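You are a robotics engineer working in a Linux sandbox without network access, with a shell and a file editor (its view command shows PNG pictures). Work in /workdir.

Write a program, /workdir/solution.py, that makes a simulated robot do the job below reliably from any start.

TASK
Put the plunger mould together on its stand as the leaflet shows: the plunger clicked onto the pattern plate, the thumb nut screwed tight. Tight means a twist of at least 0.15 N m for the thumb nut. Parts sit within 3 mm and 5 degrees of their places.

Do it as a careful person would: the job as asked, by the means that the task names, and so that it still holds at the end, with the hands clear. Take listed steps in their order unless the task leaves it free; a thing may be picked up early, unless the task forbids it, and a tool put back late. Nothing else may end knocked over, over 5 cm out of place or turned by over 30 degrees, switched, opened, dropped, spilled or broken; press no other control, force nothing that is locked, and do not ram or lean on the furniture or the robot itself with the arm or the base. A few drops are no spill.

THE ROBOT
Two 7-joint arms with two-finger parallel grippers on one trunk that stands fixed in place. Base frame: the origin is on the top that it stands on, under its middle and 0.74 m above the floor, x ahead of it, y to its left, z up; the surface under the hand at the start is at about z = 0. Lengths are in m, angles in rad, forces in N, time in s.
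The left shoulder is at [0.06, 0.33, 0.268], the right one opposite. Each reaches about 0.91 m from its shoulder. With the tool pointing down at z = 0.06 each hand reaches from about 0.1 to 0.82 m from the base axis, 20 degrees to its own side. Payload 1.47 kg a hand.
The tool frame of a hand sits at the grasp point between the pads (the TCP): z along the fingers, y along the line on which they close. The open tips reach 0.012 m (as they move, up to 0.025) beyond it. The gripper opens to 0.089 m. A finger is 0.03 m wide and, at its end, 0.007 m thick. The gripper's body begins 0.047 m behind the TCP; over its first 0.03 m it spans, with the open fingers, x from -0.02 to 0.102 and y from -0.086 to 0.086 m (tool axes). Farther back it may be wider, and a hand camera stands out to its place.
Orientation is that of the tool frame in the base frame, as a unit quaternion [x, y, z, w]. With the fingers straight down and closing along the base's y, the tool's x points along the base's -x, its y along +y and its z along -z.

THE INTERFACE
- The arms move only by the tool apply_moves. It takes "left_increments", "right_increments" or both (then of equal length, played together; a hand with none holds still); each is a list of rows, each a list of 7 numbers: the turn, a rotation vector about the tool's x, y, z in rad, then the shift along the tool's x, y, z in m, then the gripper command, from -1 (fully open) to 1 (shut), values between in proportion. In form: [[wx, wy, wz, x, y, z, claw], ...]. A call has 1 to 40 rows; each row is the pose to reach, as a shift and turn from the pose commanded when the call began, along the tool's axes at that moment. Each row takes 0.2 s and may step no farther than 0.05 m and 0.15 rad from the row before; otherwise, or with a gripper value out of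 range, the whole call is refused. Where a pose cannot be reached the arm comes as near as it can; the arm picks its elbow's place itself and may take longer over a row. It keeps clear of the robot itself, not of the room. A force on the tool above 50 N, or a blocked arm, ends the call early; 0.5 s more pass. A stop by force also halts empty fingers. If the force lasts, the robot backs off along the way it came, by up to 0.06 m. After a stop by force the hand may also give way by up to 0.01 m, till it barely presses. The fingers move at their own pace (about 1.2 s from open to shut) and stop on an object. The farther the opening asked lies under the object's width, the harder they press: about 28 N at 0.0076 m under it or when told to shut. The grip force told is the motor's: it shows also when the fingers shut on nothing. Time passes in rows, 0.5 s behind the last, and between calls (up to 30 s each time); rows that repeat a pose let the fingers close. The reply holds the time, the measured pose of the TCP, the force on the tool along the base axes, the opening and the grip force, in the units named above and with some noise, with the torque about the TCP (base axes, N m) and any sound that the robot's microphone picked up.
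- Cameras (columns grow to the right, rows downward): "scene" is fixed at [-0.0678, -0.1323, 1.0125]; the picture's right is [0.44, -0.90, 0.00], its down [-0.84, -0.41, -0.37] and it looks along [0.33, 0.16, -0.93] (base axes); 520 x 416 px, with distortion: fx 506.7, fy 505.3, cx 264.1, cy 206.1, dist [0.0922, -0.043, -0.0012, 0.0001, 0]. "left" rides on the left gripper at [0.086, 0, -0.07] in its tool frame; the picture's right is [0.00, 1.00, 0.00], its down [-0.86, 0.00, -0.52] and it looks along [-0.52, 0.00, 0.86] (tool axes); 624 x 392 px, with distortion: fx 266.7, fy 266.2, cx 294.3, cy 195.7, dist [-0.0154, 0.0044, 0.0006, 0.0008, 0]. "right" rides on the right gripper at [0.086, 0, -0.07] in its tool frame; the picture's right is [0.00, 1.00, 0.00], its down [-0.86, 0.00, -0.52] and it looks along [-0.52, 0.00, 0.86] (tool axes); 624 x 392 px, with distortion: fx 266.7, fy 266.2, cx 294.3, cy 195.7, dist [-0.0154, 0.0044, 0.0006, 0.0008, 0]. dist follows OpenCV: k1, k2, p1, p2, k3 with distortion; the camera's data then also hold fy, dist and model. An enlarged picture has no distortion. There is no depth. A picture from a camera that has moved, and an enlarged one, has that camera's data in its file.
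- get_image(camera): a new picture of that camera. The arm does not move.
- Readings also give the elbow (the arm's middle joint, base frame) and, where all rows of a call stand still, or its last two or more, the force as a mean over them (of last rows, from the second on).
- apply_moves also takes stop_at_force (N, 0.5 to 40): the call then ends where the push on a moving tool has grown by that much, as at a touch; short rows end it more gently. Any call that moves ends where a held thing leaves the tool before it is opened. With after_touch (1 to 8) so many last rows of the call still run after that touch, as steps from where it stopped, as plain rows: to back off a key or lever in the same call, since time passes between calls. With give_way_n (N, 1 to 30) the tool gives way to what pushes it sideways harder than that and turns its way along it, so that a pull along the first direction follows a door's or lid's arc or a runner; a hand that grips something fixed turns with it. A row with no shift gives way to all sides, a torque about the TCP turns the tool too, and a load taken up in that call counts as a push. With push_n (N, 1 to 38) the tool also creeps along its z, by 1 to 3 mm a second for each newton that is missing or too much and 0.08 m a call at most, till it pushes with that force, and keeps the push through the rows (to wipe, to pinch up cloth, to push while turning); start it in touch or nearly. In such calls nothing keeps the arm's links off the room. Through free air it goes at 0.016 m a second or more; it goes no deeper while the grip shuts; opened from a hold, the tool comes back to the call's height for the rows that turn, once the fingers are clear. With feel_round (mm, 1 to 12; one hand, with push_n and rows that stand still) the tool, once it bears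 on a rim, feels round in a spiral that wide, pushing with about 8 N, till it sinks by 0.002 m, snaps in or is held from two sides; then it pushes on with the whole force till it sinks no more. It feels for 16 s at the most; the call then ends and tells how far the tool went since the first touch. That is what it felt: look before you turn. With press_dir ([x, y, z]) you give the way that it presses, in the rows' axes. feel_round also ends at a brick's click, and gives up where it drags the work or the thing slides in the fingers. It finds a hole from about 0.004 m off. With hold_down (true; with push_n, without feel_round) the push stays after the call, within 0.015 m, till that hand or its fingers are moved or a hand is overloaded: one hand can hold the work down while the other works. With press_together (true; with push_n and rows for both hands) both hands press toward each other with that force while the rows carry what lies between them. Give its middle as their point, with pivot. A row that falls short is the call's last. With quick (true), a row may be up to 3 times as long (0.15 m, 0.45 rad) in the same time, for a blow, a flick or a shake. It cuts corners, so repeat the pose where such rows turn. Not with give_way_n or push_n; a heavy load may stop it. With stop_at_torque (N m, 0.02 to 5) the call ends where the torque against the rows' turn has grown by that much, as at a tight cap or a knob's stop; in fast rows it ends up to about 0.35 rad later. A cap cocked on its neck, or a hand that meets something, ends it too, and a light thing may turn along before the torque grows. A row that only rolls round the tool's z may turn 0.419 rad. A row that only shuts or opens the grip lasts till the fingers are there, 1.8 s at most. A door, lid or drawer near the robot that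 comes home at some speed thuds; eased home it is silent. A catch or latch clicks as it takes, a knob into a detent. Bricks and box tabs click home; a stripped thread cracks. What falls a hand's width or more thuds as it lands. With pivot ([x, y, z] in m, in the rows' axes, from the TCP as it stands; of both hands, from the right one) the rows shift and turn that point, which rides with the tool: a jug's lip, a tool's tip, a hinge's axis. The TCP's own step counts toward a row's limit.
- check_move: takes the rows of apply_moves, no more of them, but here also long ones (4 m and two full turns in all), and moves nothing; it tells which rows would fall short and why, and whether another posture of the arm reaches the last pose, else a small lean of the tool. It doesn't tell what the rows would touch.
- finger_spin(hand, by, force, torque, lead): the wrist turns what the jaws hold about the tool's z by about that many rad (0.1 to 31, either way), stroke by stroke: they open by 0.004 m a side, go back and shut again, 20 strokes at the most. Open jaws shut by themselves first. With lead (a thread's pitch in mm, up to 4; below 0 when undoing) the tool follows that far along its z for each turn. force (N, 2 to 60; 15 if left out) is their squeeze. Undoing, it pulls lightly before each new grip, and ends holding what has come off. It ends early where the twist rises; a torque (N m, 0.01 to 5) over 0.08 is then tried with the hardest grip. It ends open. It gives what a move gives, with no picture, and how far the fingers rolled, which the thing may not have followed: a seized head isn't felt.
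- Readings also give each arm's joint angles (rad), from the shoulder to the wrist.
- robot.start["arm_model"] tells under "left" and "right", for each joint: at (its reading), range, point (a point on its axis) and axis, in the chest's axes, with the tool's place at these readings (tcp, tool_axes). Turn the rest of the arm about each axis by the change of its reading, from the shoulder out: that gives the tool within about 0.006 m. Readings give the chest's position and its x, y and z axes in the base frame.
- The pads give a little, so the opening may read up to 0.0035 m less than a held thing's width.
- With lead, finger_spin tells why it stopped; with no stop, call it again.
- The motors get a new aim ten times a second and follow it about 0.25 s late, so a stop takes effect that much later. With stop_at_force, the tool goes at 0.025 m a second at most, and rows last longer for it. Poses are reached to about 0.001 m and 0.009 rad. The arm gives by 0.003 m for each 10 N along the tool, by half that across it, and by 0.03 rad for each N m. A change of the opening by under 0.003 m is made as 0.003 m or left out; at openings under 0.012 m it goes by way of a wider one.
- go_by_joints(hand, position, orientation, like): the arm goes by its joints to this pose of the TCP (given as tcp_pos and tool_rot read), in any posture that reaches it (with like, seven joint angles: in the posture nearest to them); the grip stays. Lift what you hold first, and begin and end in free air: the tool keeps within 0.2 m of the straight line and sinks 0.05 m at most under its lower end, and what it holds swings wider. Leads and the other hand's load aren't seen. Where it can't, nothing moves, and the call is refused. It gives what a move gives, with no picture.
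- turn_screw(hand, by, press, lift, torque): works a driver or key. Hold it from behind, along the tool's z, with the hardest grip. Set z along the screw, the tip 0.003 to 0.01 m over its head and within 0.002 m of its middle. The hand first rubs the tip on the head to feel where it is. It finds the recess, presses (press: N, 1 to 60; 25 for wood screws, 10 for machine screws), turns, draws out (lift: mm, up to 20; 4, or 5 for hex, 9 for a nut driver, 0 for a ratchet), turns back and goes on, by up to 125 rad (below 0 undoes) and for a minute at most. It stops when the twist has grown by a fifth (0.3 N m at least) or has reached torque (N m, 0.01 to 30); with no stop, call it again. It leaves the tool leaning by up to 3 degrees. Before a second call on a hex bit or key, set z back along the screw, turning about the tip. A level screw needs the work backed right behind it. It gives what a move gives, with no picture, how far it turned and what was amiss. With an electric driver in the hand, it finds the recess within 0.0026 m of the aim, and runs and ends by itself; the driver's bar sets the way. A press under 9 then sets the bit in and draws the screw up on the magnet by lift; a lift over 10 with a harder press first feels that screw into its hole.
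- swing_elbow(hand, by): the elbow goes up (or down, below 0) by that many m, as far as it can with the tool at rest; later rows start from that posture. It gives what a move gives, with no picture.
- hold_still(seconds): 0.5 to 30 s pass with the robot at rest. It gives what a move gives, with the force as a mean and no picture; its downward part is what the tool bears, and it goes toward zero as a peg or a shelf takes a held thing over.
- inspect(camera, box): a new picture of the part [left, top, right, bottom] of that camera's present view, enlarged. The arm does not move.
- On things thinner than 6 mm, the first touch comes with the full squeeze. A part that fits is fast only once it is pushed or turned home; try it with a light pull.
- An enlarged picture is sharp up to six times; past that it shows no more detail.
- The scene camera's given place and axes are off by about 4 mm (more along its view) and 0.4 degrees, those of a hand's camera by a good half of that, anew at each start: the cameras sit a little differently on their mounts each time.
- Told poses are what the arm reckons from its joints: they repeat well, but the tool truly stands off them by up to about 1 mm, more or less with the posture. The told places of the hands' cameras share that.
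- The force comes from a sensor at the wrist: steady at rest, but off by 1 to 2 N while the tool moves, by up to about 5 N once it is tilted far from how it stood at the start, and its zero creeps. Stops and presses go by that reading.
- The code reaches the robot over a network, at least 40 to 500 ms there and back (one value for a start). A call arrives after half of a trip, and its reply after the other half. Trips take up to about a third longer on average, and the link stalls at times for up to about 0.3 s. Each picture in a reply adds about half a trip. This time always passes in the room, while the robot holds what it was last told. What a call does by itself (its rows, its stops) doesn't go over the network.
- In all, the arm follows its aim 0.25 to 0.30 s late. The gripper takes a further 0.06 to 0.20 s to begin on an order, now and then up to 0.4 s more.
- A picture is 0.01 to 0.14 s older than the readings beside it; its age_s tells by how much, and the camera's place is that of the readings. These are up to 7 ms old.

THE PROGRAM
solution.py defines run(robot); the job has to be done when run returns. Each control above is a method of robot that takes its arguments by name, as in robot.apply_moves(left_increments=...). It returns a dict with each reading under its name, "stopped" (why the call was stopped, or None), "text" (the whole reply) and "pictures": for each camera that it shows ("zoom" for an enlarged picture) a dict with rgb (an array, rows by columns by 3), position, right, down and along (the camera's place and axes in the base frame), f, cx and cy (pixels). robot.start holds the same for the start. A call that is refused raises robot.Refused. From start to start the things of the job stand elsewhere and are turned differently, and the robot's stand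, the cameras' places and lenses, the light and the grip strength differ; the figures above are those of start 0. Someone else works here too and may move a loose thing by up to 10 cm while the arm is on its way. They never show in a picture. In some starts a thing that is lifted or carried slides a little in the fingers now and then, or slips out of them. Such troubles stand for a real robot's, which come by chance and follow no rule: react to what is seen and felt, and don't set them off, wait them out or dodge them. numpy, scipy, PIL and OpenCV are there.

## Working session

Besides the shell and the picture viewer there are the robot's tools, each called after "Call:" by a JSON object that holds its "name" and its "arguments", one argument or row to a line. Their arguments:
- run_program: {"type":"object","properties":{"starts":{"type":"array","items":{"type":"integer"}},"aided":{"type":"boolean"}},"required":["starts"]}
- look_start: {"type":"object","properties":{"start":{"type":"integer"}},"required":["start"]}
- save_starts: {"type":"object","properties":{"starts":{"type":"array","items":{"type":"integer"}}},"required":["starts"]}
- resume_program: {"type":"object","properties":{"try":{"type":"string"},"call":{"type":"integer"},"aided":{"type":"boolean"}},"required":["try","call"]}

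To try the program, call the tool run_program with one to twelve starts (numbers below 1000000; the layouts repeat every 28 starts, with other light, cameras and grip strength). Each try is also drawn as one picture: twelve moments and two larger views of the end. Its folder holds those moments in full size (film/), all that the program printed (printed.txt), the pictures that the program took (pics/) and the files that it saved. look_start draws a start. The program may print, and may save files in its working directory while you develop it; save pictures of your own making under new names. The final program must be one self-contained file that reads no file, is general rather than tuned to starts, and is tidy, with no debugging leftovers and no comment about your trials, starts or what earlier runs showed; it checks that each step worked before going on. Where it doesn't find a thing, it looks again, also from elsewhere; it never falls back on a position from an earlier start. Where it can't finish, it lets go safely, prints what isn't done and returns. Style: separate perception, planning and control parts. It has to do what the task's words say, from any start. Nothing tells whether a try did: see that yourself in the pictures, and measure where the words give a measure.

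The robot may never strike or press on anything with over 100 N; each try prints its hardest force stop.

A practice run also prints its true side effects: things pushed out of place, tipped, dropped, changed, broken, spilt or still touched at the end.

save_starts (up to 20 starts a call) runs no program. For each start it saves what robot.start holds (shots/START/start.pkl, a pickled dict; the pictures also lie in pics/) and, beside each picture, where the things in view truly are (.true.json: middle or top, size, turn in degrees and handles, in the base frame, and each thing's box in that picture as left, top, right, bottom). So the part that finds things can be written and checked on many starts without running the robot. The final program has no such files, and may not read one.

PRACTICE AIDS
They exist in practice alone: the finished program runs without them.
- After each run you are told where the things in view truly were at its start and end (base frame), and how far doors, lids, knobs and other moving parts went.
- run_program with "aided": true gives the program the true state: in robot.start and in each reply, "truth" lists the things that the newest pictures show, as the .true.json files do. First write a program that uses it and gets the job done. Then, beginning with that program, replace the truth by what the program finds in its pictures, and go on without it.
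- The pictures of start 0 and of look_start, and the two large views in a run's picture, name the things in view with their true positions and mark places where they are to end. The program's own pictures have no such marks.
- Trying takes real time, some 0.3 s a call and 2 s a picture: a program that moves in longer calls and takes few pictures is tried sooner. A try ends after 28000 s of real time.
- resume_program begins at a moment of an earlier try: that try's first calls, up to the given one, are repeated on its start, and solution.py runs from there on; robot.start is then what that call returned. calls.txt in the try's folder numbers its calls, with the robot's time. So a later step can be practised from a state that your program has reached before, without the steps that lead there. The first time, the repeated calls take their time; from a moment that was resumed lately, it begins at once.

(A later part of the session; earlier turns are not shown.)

View /workdir/v/c249.png

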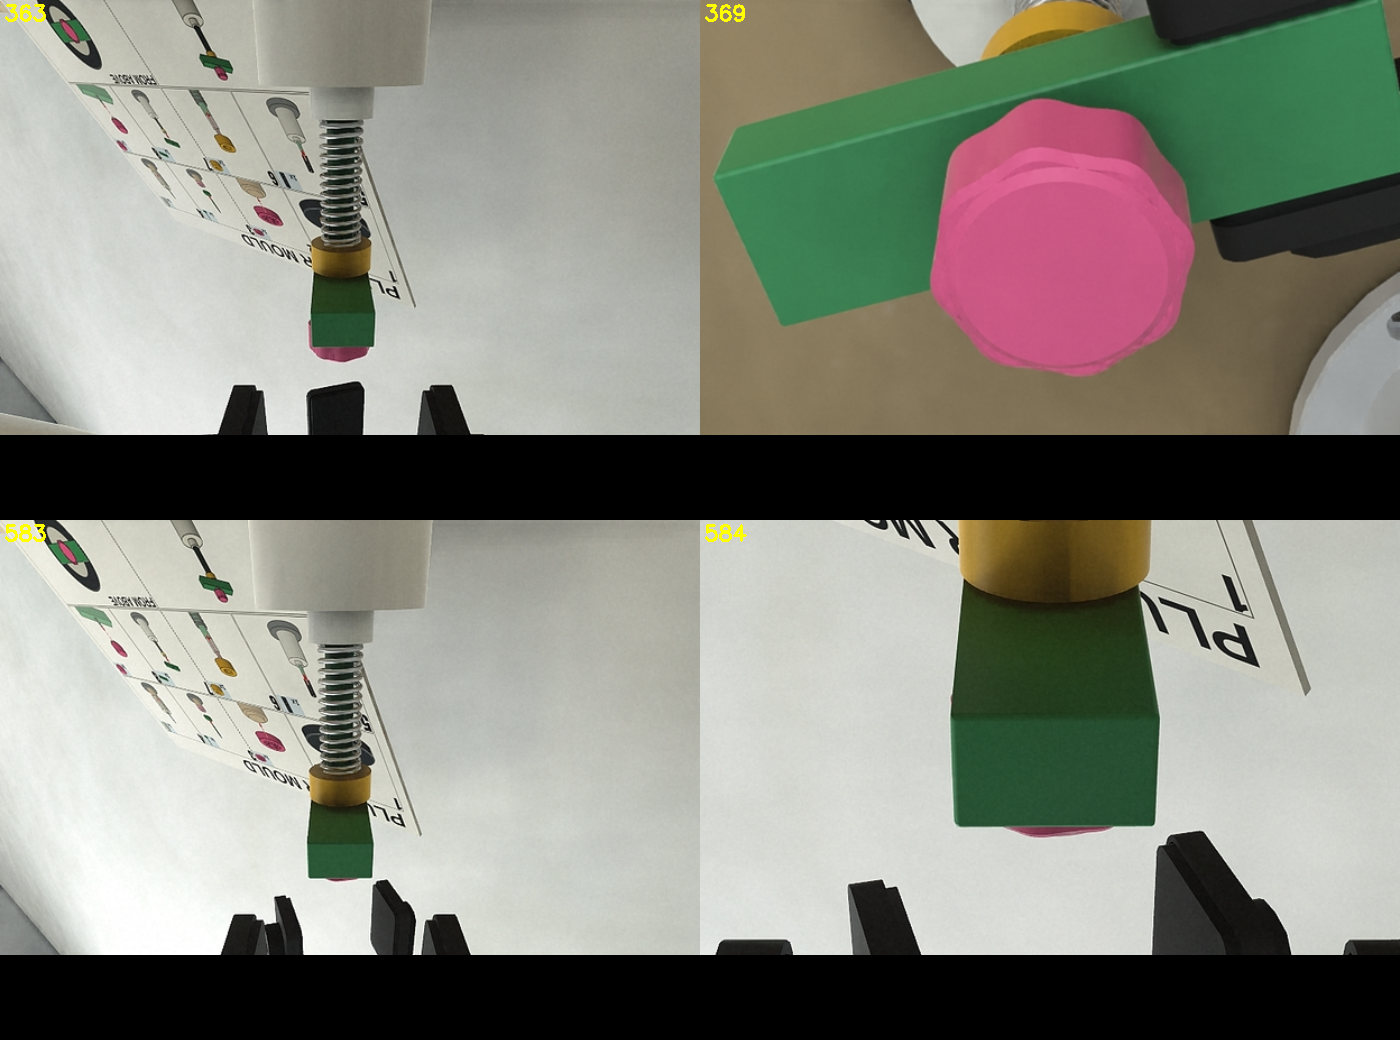

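View /workdir/runs/058_start249/film.png

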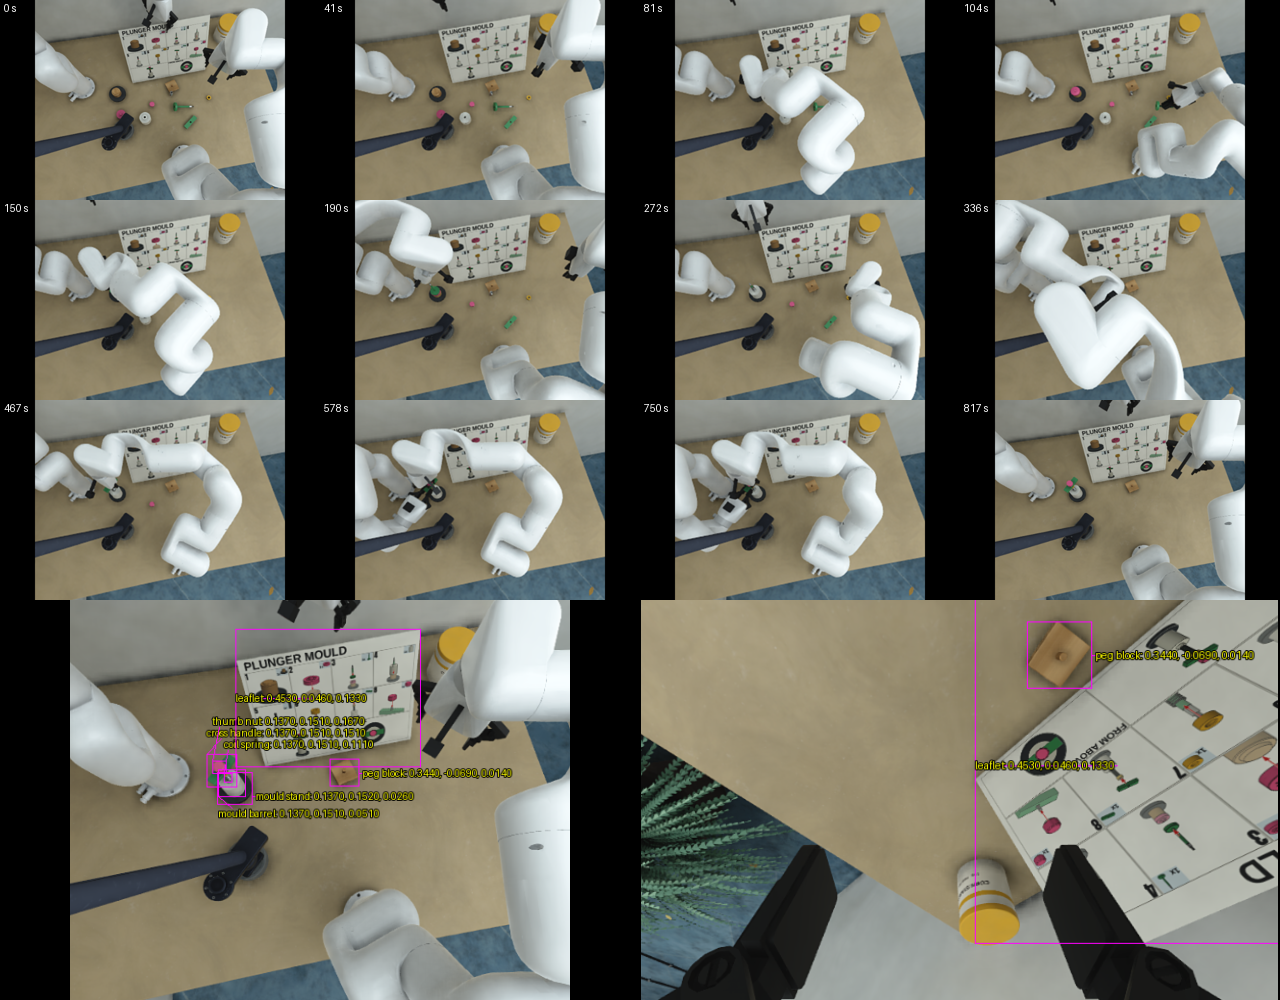

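Call:
{"name": "run_program", "arguments": {
  "starts": [224,225,226,228,231,232,234,235,237,239,240,242],
  "aided": false
}}

```text
start 224: the program ran to its end; ended at 758 s after 490 calls; force stops 0; side effects: none; picture: runs/059_start224/film.png
truly, at the start (base frame, m): mould stand middle [0.204, -0.061, 0.026], turned -71.0 degrees; pattern plate middle [0.133, 0.096, 0.01], turned 44.0 degrees; mould barrel middle [0.435, 0.006, 0.037], turned -175.0 degrees; coil spring middle [0.371, -0.149, 0.023], turned -141.0 degrees; spring collar middle [0.251, -0.164, 0.005], turned 29.0 degrees; cross handle middle [0.221, -0.277, 0.007], turned -170.0 degrees; plunger middle [0.146, 0.2, 0.014], turned -114.0 degrees; thumb nut middle [0.37, 0.041, 0.01], turned 131.0 degrees; peg block middle [0.33, -0.21, 0.014], turned -90.0 degrees; leaflet middle [0.606, 0.039, 0.133], turned -93.0 degrees
truly, at the end (base frame, m): mould stand middle [0.204, -0.061, 0.026], turned -71.0 degrees; pattern plate middle [0.204, -0.06, 0.058], turned 41.0 degrees; mould barrel middle [0.203, -0.06, 0.051], turned -146.0 degrees; coil spring middle [0.203, -0.06, 0.111], turned 173.0 degrees; spring collar middle [0.204, -0.06, 0.138], turned 44.0 degrees; cross handle middle [0.204, -0.059, 0.151], turned -29.0 degrees; plunger middle [0.204, -0.06, 0.115], turned 60.0 degrees; thumb nut middle [0.204, -0.06, 0.167], turned -64.0 degrees; peg block middle [0.33, -0.21, 0.014], turned -90.0 degrees; leaflet middle [0.606, 0.039, 0.133], turned -93.0 degrees
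A step went wrong: the right arm finds no way to the plunger.
The mould is put together and the thumb nut is tight.

start 225: the program ran to its end; ended at 1644 s after 842 calls; force stops 0; side effects: none; picture: runs/059_start225/film.png
truly, at the start (base frame, m): mould stand middle [0.162, -0.123, 0.026], turned 55.0 degrees; pattern plate middle [0.279, -0.031, 0.01], turned 156.0 degrees; mould barrel middle [0.337, -0.124, 0.037], turned 50.0 degrees; spring collar middle [0.17, -0.236, 0.005], turned 60.0 degrees; cross handle middle [0.238, -0.348, 0.007], turned -108.0 degrees; plunger middle [0.123, 0.141, 0.014], turned 148.0 degrees; thumb nut middle [0.061, -0.137, 0.01], turned -133.0 degrees; leaflet middle [0.564, -0.053, 0.133], turned -96.0 degrees; peg block middle [0.28, -0.26, 0.014], turned -90.0 degrees; sealed corn starch tub middle [0.6, -0.6, 0.064], turned -90.0 degrees
truly, at the end (base frame, m): mould stand middle [0.162, -0.123, 0.026], turned 55.0 degrees; mould barrel middle [0.16, -0.124, 0.051], turned 170.0 degrees; coil spring middle [0.162, -0.124, 0.111], turned 160.0 degrees; spring collar middle [0.161, -0.124, 0.138], turned -60.0 degrees; cross handle middle [0.161, -0.124, 0.151], turned -41.0 degrees; plunger middle [0.161, -0.124, 0.115], turned -39.0 degrees; thumb nut middle [0.065, -0.055, 0.01], turned -132.0 degrees; leaflet middle [0.564, -0.053, 0.133], turned -96.0 degrees; peg block middle [0.28, -0.26, 0.014], turned -90.0 degrees; sealed corn starch tub middle [0.6, -0.6, 0.064], turned -90.0 degrees
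A step went wrong: the fingers missed the thumb nut.
A step went wrong: the left arm falls short of a pose.
A step went wrong: the left arm falls short of a pose.
A step went wrong: the left arm falls short of a pose.
A step went wrong: the left arm falls short of a pose.
A step went wrong: the left arm falls short of a pose.
A step went wrong: the left arm falls short of a pose.
A step went wrong: the left arm falls short of a pose.
A step went wrong: the left arm falls short of a pose.
A step went wrong: the left arm falls short of a pose.
A step went wrong: the left arm finds no way to the thumb nut.
A step went wrong: the right arm falls short of a pose.
A step went wrong: the right arm falls short of a pose.
A step went wrong: the right arm falls short of a pose.
A step went wrong: the right arm falls short of a pose.
A step went wrong: the left arm falls short of a pose.
A step went wrong: the left arm falls short of a pose.
A step went wrong: the left arm falls short of a pose.
A step went wrong: the left arm falls short of a pose.
A step went wrong: the left arm finds no way to the thumb nut.
Not done: the thumb nut is not on the mould; the thumb nut is not tight.

start 226: the program ran to its end; ended at 1042 s after 595 calls; force stops 0; side effects: none; picture: runs/059_start226/film.png
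truly, at the start (base frame, m): mould stand middle [0.219, 0.075, 0.026], turned 52.0 degrees; pattern plate middle [0.162, 0.304, 0.01], turned -93.0 degrees; mould barrel middle [0.15, 0.207, 0.037], turned -61.0 degrees; coil spring middle [0.194, -0.106, 0.023], turned 95.0 degrees; spring collar middle [0.23, -0.149, 0.005], turned -8.0 degrees; cross handle middle [0.252, -0.263, 0.007], turned -102.0 degrees; plunger middle [0.285, 0.259, 0.014], turned -157.0 degrees; thumb nut middle [0.352, -0.033, 0.01], turned -2.0 degrees; leaflet middle [0.551, -0.066, 0.133], turned -71.0 degrees; peg block middle [0.28, -0.06, 0.014], turned -90.0 degrees
truly, at the end (base frame, m): mould stand middle [0.218, 0.076, 0.026], turned 57.0 degrees; pattern plate middle [0.217, 0.077, 0.058], turned -117.0 degrees; mould barrel middle [0.217, 0.077, 0.051], turned -11.0 degrees; coil spring middle [0.217, 0.077, 0.111], turned 36.0 degrees; spring collar middle [0.217, 0.077, 0.138], turned 22.0 degrees; cross handle middle [0.216, 0.077, 0.151], turned 123.0 degrees; plunger middle [0.217, 0.077, 0.115], turned -149.0 degrees; thumb nut middle [0.217, 0.077, 0.167], turned 93.0 degrees; leaflet middle [0.551, -0.066, 0.133], turned -71.0 degrees; peg block middle [0.28, -0.06, 0.014], turned -90.0 degrees
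A step went wrong: the barrel is not where it was.
A step went wrong: the plunger slipped out of the fingers.
The mould is put together and the thumb nut is tight.

start 228: the program ran to its end; ended at 700 s after 469 calls; force stops 0; side effects: none; picture: runs/059_start228/film.png
truly, at the start (base frame, m): mould stand middle [0.27, -0.169, 0.026], turned 11.0 degrees; pattern plate middle [0.125, 0.003, 0.01], turned -36.0 degrees; mould barrel middle [0.421, -0.259, 0.037], turned -119.0 degrees; coil spring middle [0.232, -0.301, 0.023], turned -38.0 degrees; spring collar middle [0.282, -0.083, 0.005], turned 47.0 degrees; cross handle middle [0.184, -0.322, 0.007], turned -101.0 degrees; plunger middle [0.437, -0.028, 0.014], turned 19.0 degrees; thumb nut middle [0.4, -0.336, 0.01], turned 105.0 degrees; leaflet middle [0.618, -0.211, 0.133], turned -86.0 degrees; sealed corn starch tub middle [0.65, -0.65, 0.064], turned -90.0 degrees; peg block middle [0.33, -0.31, 0.014], turned -90.0 degrees
truly, at the end (base frame, m): mould stand middle [0.27, -0.169, 0.026], turned 11.0 degrees; pattern plate middle [0.27, -0.168, 0.058], turned -44.0 degrees; mould barrel middle [0.27, -0.168, 0.051], turned -173.0 degrees; coil spring middle [0.27, -0.168, 0.111], turned -32.0 degrees; spring collar middle [0.27, -0.168, 0.138], turned 39.0 degrees; cross handle middle [0.27, -0.168, 0.151], turned 117.0 degrees; plunger middle [0.27, -0.168, 0.115], turned 26.0 degrees; thumb nut middle [0.27, -0.168, 0.167], turned -115.0 degrees; leaflet middle [0.618, -0.211, 0.133], turned -86.0 degrees; sealed corn starch tub middle [0.65, -0.65, 0.064], turned -90.0 degrees; peg block middle [0.33, -0.31, 0.014], turned -90.0 degrees
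The mould is put together and the thumb nut is tight.

start 231: the program ran to its end; ended at 931 s after 502 calls; force stops 0; side effects: none; picture: runs/059_start231/film.png
truly, at the start (base frame, m): mould stand middle [0.331, 0.15, 0.026], turned -53.0 degrees; pattern plate middle [0.327, -0.018, 0.01], turned 54.0 degrees; mould barrel middle [0.357, 0.287, 0.037], turned 73.0 degrees; coil spring middle [0.274, 0.28, 0.023], turned 20.0 degrees; spring collar middle [0.123, -0.058, 0.005], turned -75.0 degrees; cross handle middle [0.095, 0.115, 0.007], turned 116.0 degrees; plunger middle [0.488, 0.317, 0.014], turned 120.0 degrees; thumb nut middle [0.251, 0.109, 0.01], turned -77.0 degrees; leaflet middle [0.599, 0.034, 0.133], turned -133.0 degrees; peg block middle [0.226, 0.043, 0.014], turned -135.0 degrees
truly, at the end (base frame, m): mould stand middle [0.331, 0.151, 0.026], turned -53.0 degrees; mould barrel middle [0.331, 0.151, 0.051], turned 42.0 degrees; coil spring middle [0.331, 0.151, 0.111], turned 1.0 degrees; spring collar middle [0.331, 0.151, 0.138], turned -65.0 degrees; cross handle middle [0.33, 0.151, 0.151], turned 53.0 degrees; plunger middle [0.33, 0.151, 0.115], turned 52.0 degrees; thumb nut middle [0.33, 0.151, 0.167], turned -111.0 degrees; leaflet middle [0.599, 0.034, 0.133], turned -133.0 degrees; peg block middle [0.226, 0.043, 0.014], turned -135.0 degrees
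The mould is put together and the thumb nut is tight.

start 232: the program ran to its end; ended at 895 s after 528 calls; force stops 0; side effects: none; picture: runs/059_start232/film.png
truly, at the start (base frame, m): mould stand middle [0.427, 0.198, 0.026], turned -89.0 degrees; pattern plate middle [0.377, 0.309, 0.01], turned 80.0 degrees; mould barrel middle [0.256, 0.203, 0.037], turned 37.0 degrees; coil spring middle [0.294, 0.262, 0.023], turned 43.0 degrees; spring collar middle [0.134, 0.228, 0.005], turned 23.0 degrees; cross handle middle [0.259, 0.36, 0.007], turned -21.0 degrees; plunger middle [0.461, 0.431, 0.014], turned 41.0 degrees; thumb nut middle [0.167, 0.326, 0.01], turned -61.0 degrees; leaflet middle [0.53, 0.007, 0.133], turned -136.0 degrees; peg block middle [0.226, 0.113, 0.014], turned -135.0 degrees
truly, at the end (base frame, m): mould stand middle [0.427, 0.199, 0.026], turned -89.0 degrees; mould barrel middle [0.427, 0.198, 0.051], turned 114.0 degrees; coil spring middle [0.427, 0.198, 0.111], turned 39.0 degrees; spring collar middle [0.427, 0.198, 0.138], turned -14.0 degrees; cross handle middle [0.427, 0.197, 0.151], turned -122.0 degrees; plunger middle [0.427, 0.198, 0.115], turned 148.0 degrees; thumb nut middle [0.427, 0.198, 0.167], turned 102.0 degrees; leaflet middle [0.53, 0.007, 0.133], turned -136.0 degrees; peg block middle [0.226, 0.113, 0.014], turned -135.0 degrees
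A step went wrong: the plunger slipped out of the fingers.
The mould is put together and the thumb nut is tight.

start 234: the program ran to its end; ended at 744 s after 483 calls; force stops 0; side effects: none; picture: runs/059_start234/film.png
truly, at the start (base frame, m): mould stand middle [0.188, 0.13, 0.026], turned 7.0 degrees; pattern plate middle [0.151, 0.267, 0.01], turned -70.0 degrees; mould barrel middle [0.414, 0.142, 0.037], turned 120.0 degrees; coil spring middle [0.212, -0.025, 0.023], turned -85.0 degrees; spring collar middle [0.127, -0.093, 0.005], turned -90.0 degrees; cross handle middle [0.422, -0.101, 0.007], turned 173.0 degrees; plunger middle [0.327, 0.298, 0.014], turned -94.0 degrees; thumb nut middle [0.213, 0.027, 0.01], turned 122.0 degrees; leaflet middle [0.583, 0.097, 0.133], turned -90.0 degrees; peg block middle [0.33, -0.06, 0.014], turned -90.0 degrees
truly, at the end (base frame, m): mould stand middle [0.188, 0.131, 0.026], turned 7.0 degrees; mould barrel middle [0.188, 0.132, 0.051], turned 2.0 degrees; spring collar middle [0.188, 0.132, 0.138], turned -89.0 degrees; cross handle middle [0.188, 0.133, 0.151], turned -66.0 degrees; thumb nut middle [0.188, 0.132, 0.167], turned 122.0 degrees; leaflet middle [0.583, 0.097, 0.133], turned -90.0 degrees; peg block middle [0.33, -0.06, 0.014], turned -90.0 degrees
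The mould is put together and the thumb nut is tight.

start 235: the program ran to its end; ended at 700 s after 463 calls; force stops 0; side effects: none; picture: runs/059_start235/film.png
truly, at the start (base frame, m): mould stand middle [0.193, -0.152, 0.026], turned 57.0 degrees; pattern plate middle [0.143, 0.245, 0.01], turned -49.0 degrees; mould barrel middle [0.409, 0.157, 0.037], turned 118.0 degrees; coil spring middle [0.373, -0.159, 0.023], turned -91.0 degrees; spring collar middle [0.288, 0.159, 0.005], turned -150.0 degrees; cross handle middle [0.402, 0.011, 0.007], turned 145.0 degrees; plunger middle [0.16, 0.018, 0.014], turned 105.0 degrees; thumb nut middle [0.347, -0.211, 0.01], turned 152.0 degrees; leaflet middle [0.633, 0.037, 0.133], turned -87.0 degrees; peg block middle [0.33, -0.11, 0.014], turned -90.0 degrees
truly, at the end (base frame, m): mould stand middle [0.193, -0.152, 0.026], turned 57.0 degrees; pattern plate middle [0.192, -0.153, 0.058], turned -35.0 degrees; mould barrel middle [0.193, -0.153, 0.051], turned -171.0 degrees; coil spring middle [0.193, -0.153, 0.111], turned -18.0 degrees; spring collar middle [0.193, -0.153, 0.138], turned 144.0 degrees; cross handle middle [0.192, -0.154, 0.151], turned 30.0 degrees; plunger middle [0.192, -0.153, 0.115], turned -151.0 degrees; thumb nut middle [0.192, -0.153, 0.167], turned -105.0 degrees; leaflet middle [0.633, 0.037, 0.133], turned -87.0 degrees; peg block middle [0.33, -0.11, 0.014], turned -90.0 degrees
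The mould is put together and the thumb nut is tight.

start 237: the program ran to its end; ended at 1095 s after 668 calls; force stops 0; side effects: none; picture: runs/059_start237/film.png
truly, at the start (base frame, m): mould stand middle [0.232, -0.022, 0.026], turned -71.0 degrees; pattern plate middle [0.345, -0.048, 0.01], turned 21.0 degrees; mould barrel middle [0.142, 0.192, 0.037], turned -115.0 degrees; coil spring middle [0.336, -0.274, 0.023], turned -24.0 degrees; spring collar middle [0.349, 0.079, 0.005], turned 16.0 degrees; cross handle middle [0.219, -0.319, 0.007], turned -168.0 degrees; plunger middle [0.281, 0.257, 0.014], turned -168.0 degrees; thumb nut middle [0.136, -0.029, 0.01], turned 89.0 degrees; leaflet middle [0.511, -0.056, 0.133], turned -89.0 degrees; peg block middle [0.28, -0.16, 0.014], turned -90.0 degrees
truly, at the end (base frame, m): mould stand middle [0.232, -0.022, 0.026], turned -71.0 degrees; mould barrel middle [0.233, -0.021, 0.051], turned -8.0 degrees; coil spring middle [0.233, -0.021, 0.111], turned -53.0 degrees; spring collar middle [0.233, -0.021, 0.138], turned 18.0 degrees; cross handle middle [0.233, -0.021, 0.151], turned 122.0 degrees; plunger middle [0.233, -0.021, 0.115], turned -150.0 degrees; thumb nut middle [0.233, -0.021, 0.167], turned -8.0 degrees; leaflet middle [0.511, -0.056, 0.133], turned -89.0 degrees; peg block middle [0.28, -0.16, 0.014], turned -90.0 degrees
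A step went wrong: the handle slipped out of the fingers.
A step went wrong: the thumb nut slipped out of the fingers.
The mould is put together and the thumb nut is tight.

start 239: the program ran to its end; ended at 802 s after 510 calls; force stops 0; side effects: none; picture: runs/059_start239/film.png
truly, at the start (base frame, m): mould stand middle [0.191, -0.07, 0.026], turned -97.0 degrees; pattern plate middle [0.204, 0.286, 0.01], turned 139.0 degrees; mould barrel middle [0.31, 0.194, 0.037], turned -59.0 degrees; coil spring middle [0.427, 0.061, 0.023], turned 159.0 degrees; spring collar middle [0.162, 0.036, 0.005], turned -114.0 degrees; cross handle middle [0.348, -0.015, 0.007], turned 91.0 degrees; plunger middle [0.21, 0.17, 0.014], turned -112.0 degrees; thumb nut middle [0.375, -0.253, 0.01], turned -15.0 degrees; leaflet middle [0.615, 0.031, 0.133], turned -80.0 degrees; peg block middle [0.33, -0.11, 0.014], turned -90.0 degrees
truly, at the end (base frame, m): mould stand middle [0.191, -0.07, 0.026], turned -97.0 degrees; mould barrel middle [0.192, -0.069, 0.051], turned -107.0 degrees; coil spring middle [0.192, -0.069, 0.111], turned 67.0 degrees; spring collar middle [0.192, -0.07, 0.138], turned -69.0 degrees; cross handle middle [0.191, -0.069, 0.151], turned -29.0 degrees; thumb nut middle [0.191, -0.069, 0.167], turned 131.0 degrees; leaflet middle [0.615, 0.031, 0.133], turned -80.0 degrees; peg block middle [0.33, -0.11, 0.014], turned -90.0 degrees
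A step went wrong: the fingers missed the pattern plate.
A step went wrong: the barrel slipped out of the fingers.
The mould is put together and the thumb nut is tight.

start 240: the program ran to its end; ended at 1000 s after 512 calls; force stops 0; side effects: none; picture: runs/059_start240/film.png
truly, at the start (base frame, m): mould stand middle [0.45, 0.263, 0.026], turned 103.0 degrees; pattern plate middle [0.329, 0.462, 0.01], turned 103.0 degrees; mould barrel middle [0.366, 0.346, 0.037], turned 35.0 degrees; coil spring middle [0.045, 0.154, 0.023], turned 117.0 degrees; spring collar middle [0.316, 0.3, 0.005], turned -155.0 degrees; cross handle middle [-0.025, 0.128, 0.007], turned -13.0 degrees; plunger middle [0.498, 0.419, 0.014], turned 3.0 degrees; thumb nut middle [0.118, 0.053, 0.01], turned 47.0 degrees; leaflet middle [0.556, 0.061, 0.133], turned -142.0 degrees; peg block middle [0.226, 0.113, 0.014], turned -135.0 degrees
truly, at the end (base frame, m): mould stand middle [0.451, 0.264, 0.026], turned 103.0 degrees; mould barrel middle [0.45, 0.265, 0.051], turned 21.0 degrees; coil spring middle [0.45, 0.265, 0.111], turned 25.0 degrees; spring collar middle [0.45, 0.265, 0.138], turned -173.0 degrees; cross handle middle [0.449, 0.265, 0.151], turned -165.0 degrees; plunger middle [0.45, 0.265, 0.115], turned 104.0 degrees; thumb nut middle [0.45, 0.265, 0.167], turned 97.0 degrees; leaflet middle [0.556, 0.061, 0.133], turned -142.0 degrees; peg block middle [0.226, 0.113, 0.014], turned -135.0 degrees
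A step went wrong: the fingers missed the thumb nut.
The mould is put together and the thumb nut is tight.

start 242: the program ran to its end; ended at 985 s after 562 calls; force stops 0; side effects: none; picture: runs/059_start242/film.png
truly, at the start (base frame, m): mould stand middle [0.215, 0.056, 0.026], turned -174.0 degrees; pattern plate middle [0.042, 0.184, 0.01], turned -75.0 degrees; mould barrel middle [0.096, -0.068, 0.037], turned 60.0 degrees; coil spring middle [0.227, -0.091, 0.023], turned 58.0 degrees; spring collar middle [0.115, -0.172, 0.005], turned -25.0 degrees; cross handle middle [0.331, -0.327, 0.007], turned -114.0 degrees; plunger middle [0.321, -0.061, 0.014], turned -66.0 degrees; thumb nut middle [0.165, -0.329, 0.01], turned 53.0 degrees; leaflet middle [0.526, -0.155, 0.133], turned -80.0 degrees; peg block middle [0.23, -0.21, 0.014], turned -90.0 degrees; sealed corn starch tub middle [0.55, -0.55, 0.064], turned -90.0 degrees
truly, at the end (base frame, m): mould stand middle [0.215, 0.056, 0.026], turned -174.0 degrees; mould barrel middle [0.214, 0.055, 0.051], turned 61.0 degrees; coil spring middle [0.214, 0.055, 0.111], turned -16.0 degrees; spring collar middle [0.214, 0.055, 0.138], turned -144.0 degrees; cross handle middle [0.214, 0.054, 0.151], turned 27.0 degrees; plunger middle [0.214, 0.055, 0.115], turned 116.0 degrees; thumb nut middle [0.214, 0.055, 0.167], turned 97.0 degrees; leaflet middle [0.526, -0.155, 0.133], turned -80.0 degrees; peg block middle [0.23, -0.21, 0.014], turned -90.0 degrees
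A step went wrong: the fingers missed the thumb nut.
The mould is put together and the thumb nut is tight.
```

```bash
cd /workdir; cp solution.py final_v8.py; rm -rf src_v8; cp -r src src_v8; ls -la src; wc -l src/*; cat build.py; grep -n "falls short\|finds no way" src/*.py
```

```text
total 156
drwxr-xr-x  2 agent agent  4096 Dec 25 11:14 .
drwxr-xr-x 16 agent agent  4096 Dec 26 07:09 ..
-rw-r--r--  1 agent agent  2285 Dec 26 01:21 00_head.py
-rw-r--r--  1 agent agent  7319 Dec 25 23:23 10_things.py
-rw-r--r--  1 agent agent 20116 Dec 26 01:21 20_see.py
-rw-r--r--  1 agent agent  8551 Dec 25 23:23 25_fit.py
-rw-r--r--  1 agent agent  5688 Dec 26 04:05 27_measure.py
-rw-r--r--  1 agent agent  8148 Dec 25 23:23 30_kin.py
-rw-r--r--  1 agent agent  9059 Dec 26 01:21 35_plan.py
-rw-r--r--  1 agent agent 33718 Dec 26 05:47 40_sites.py
-rw-r--r--  1 agent agent  8310 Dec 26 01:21 50_arm.py
-rw-r--r--  1 agent agent 27409 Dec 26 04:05 60_job.py
    93 src/00_head.py
   154 src/10_things.py
   363 src/20_see.py
   153 src/25_fit.py
    99 src/27_measure.py
   142 src/30_kin.py
   165 src/35_plan.py
   643 src/40_sites.py
   191 src/50_arm.py
   595 src/60_job.py
  2598 total
import glob,sys
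src=''.join(open(f).read() for f in sorted(glob.glob('/workdir/src/*.py')))
open('/workdir/sol.py','w').write(src.rstrip('\n')+'\n')
if len(sys.argv)>1:
    extra=''.join(open(f).read() for f in sys.argv[1:] if f!='final')
    open('/workdir/solution.py','w').write(src.rstrip('\n')+'\n'+('\n\n'+extra if extra else ''))
src/50_arm.py:121:            raise Trouble(f"the {self.hand} arm falls short of a pose")
src/60_job.py:125:            raise Trouble(f"the {site.hand} arm finds no way to the {site.part.kind.name}")
```

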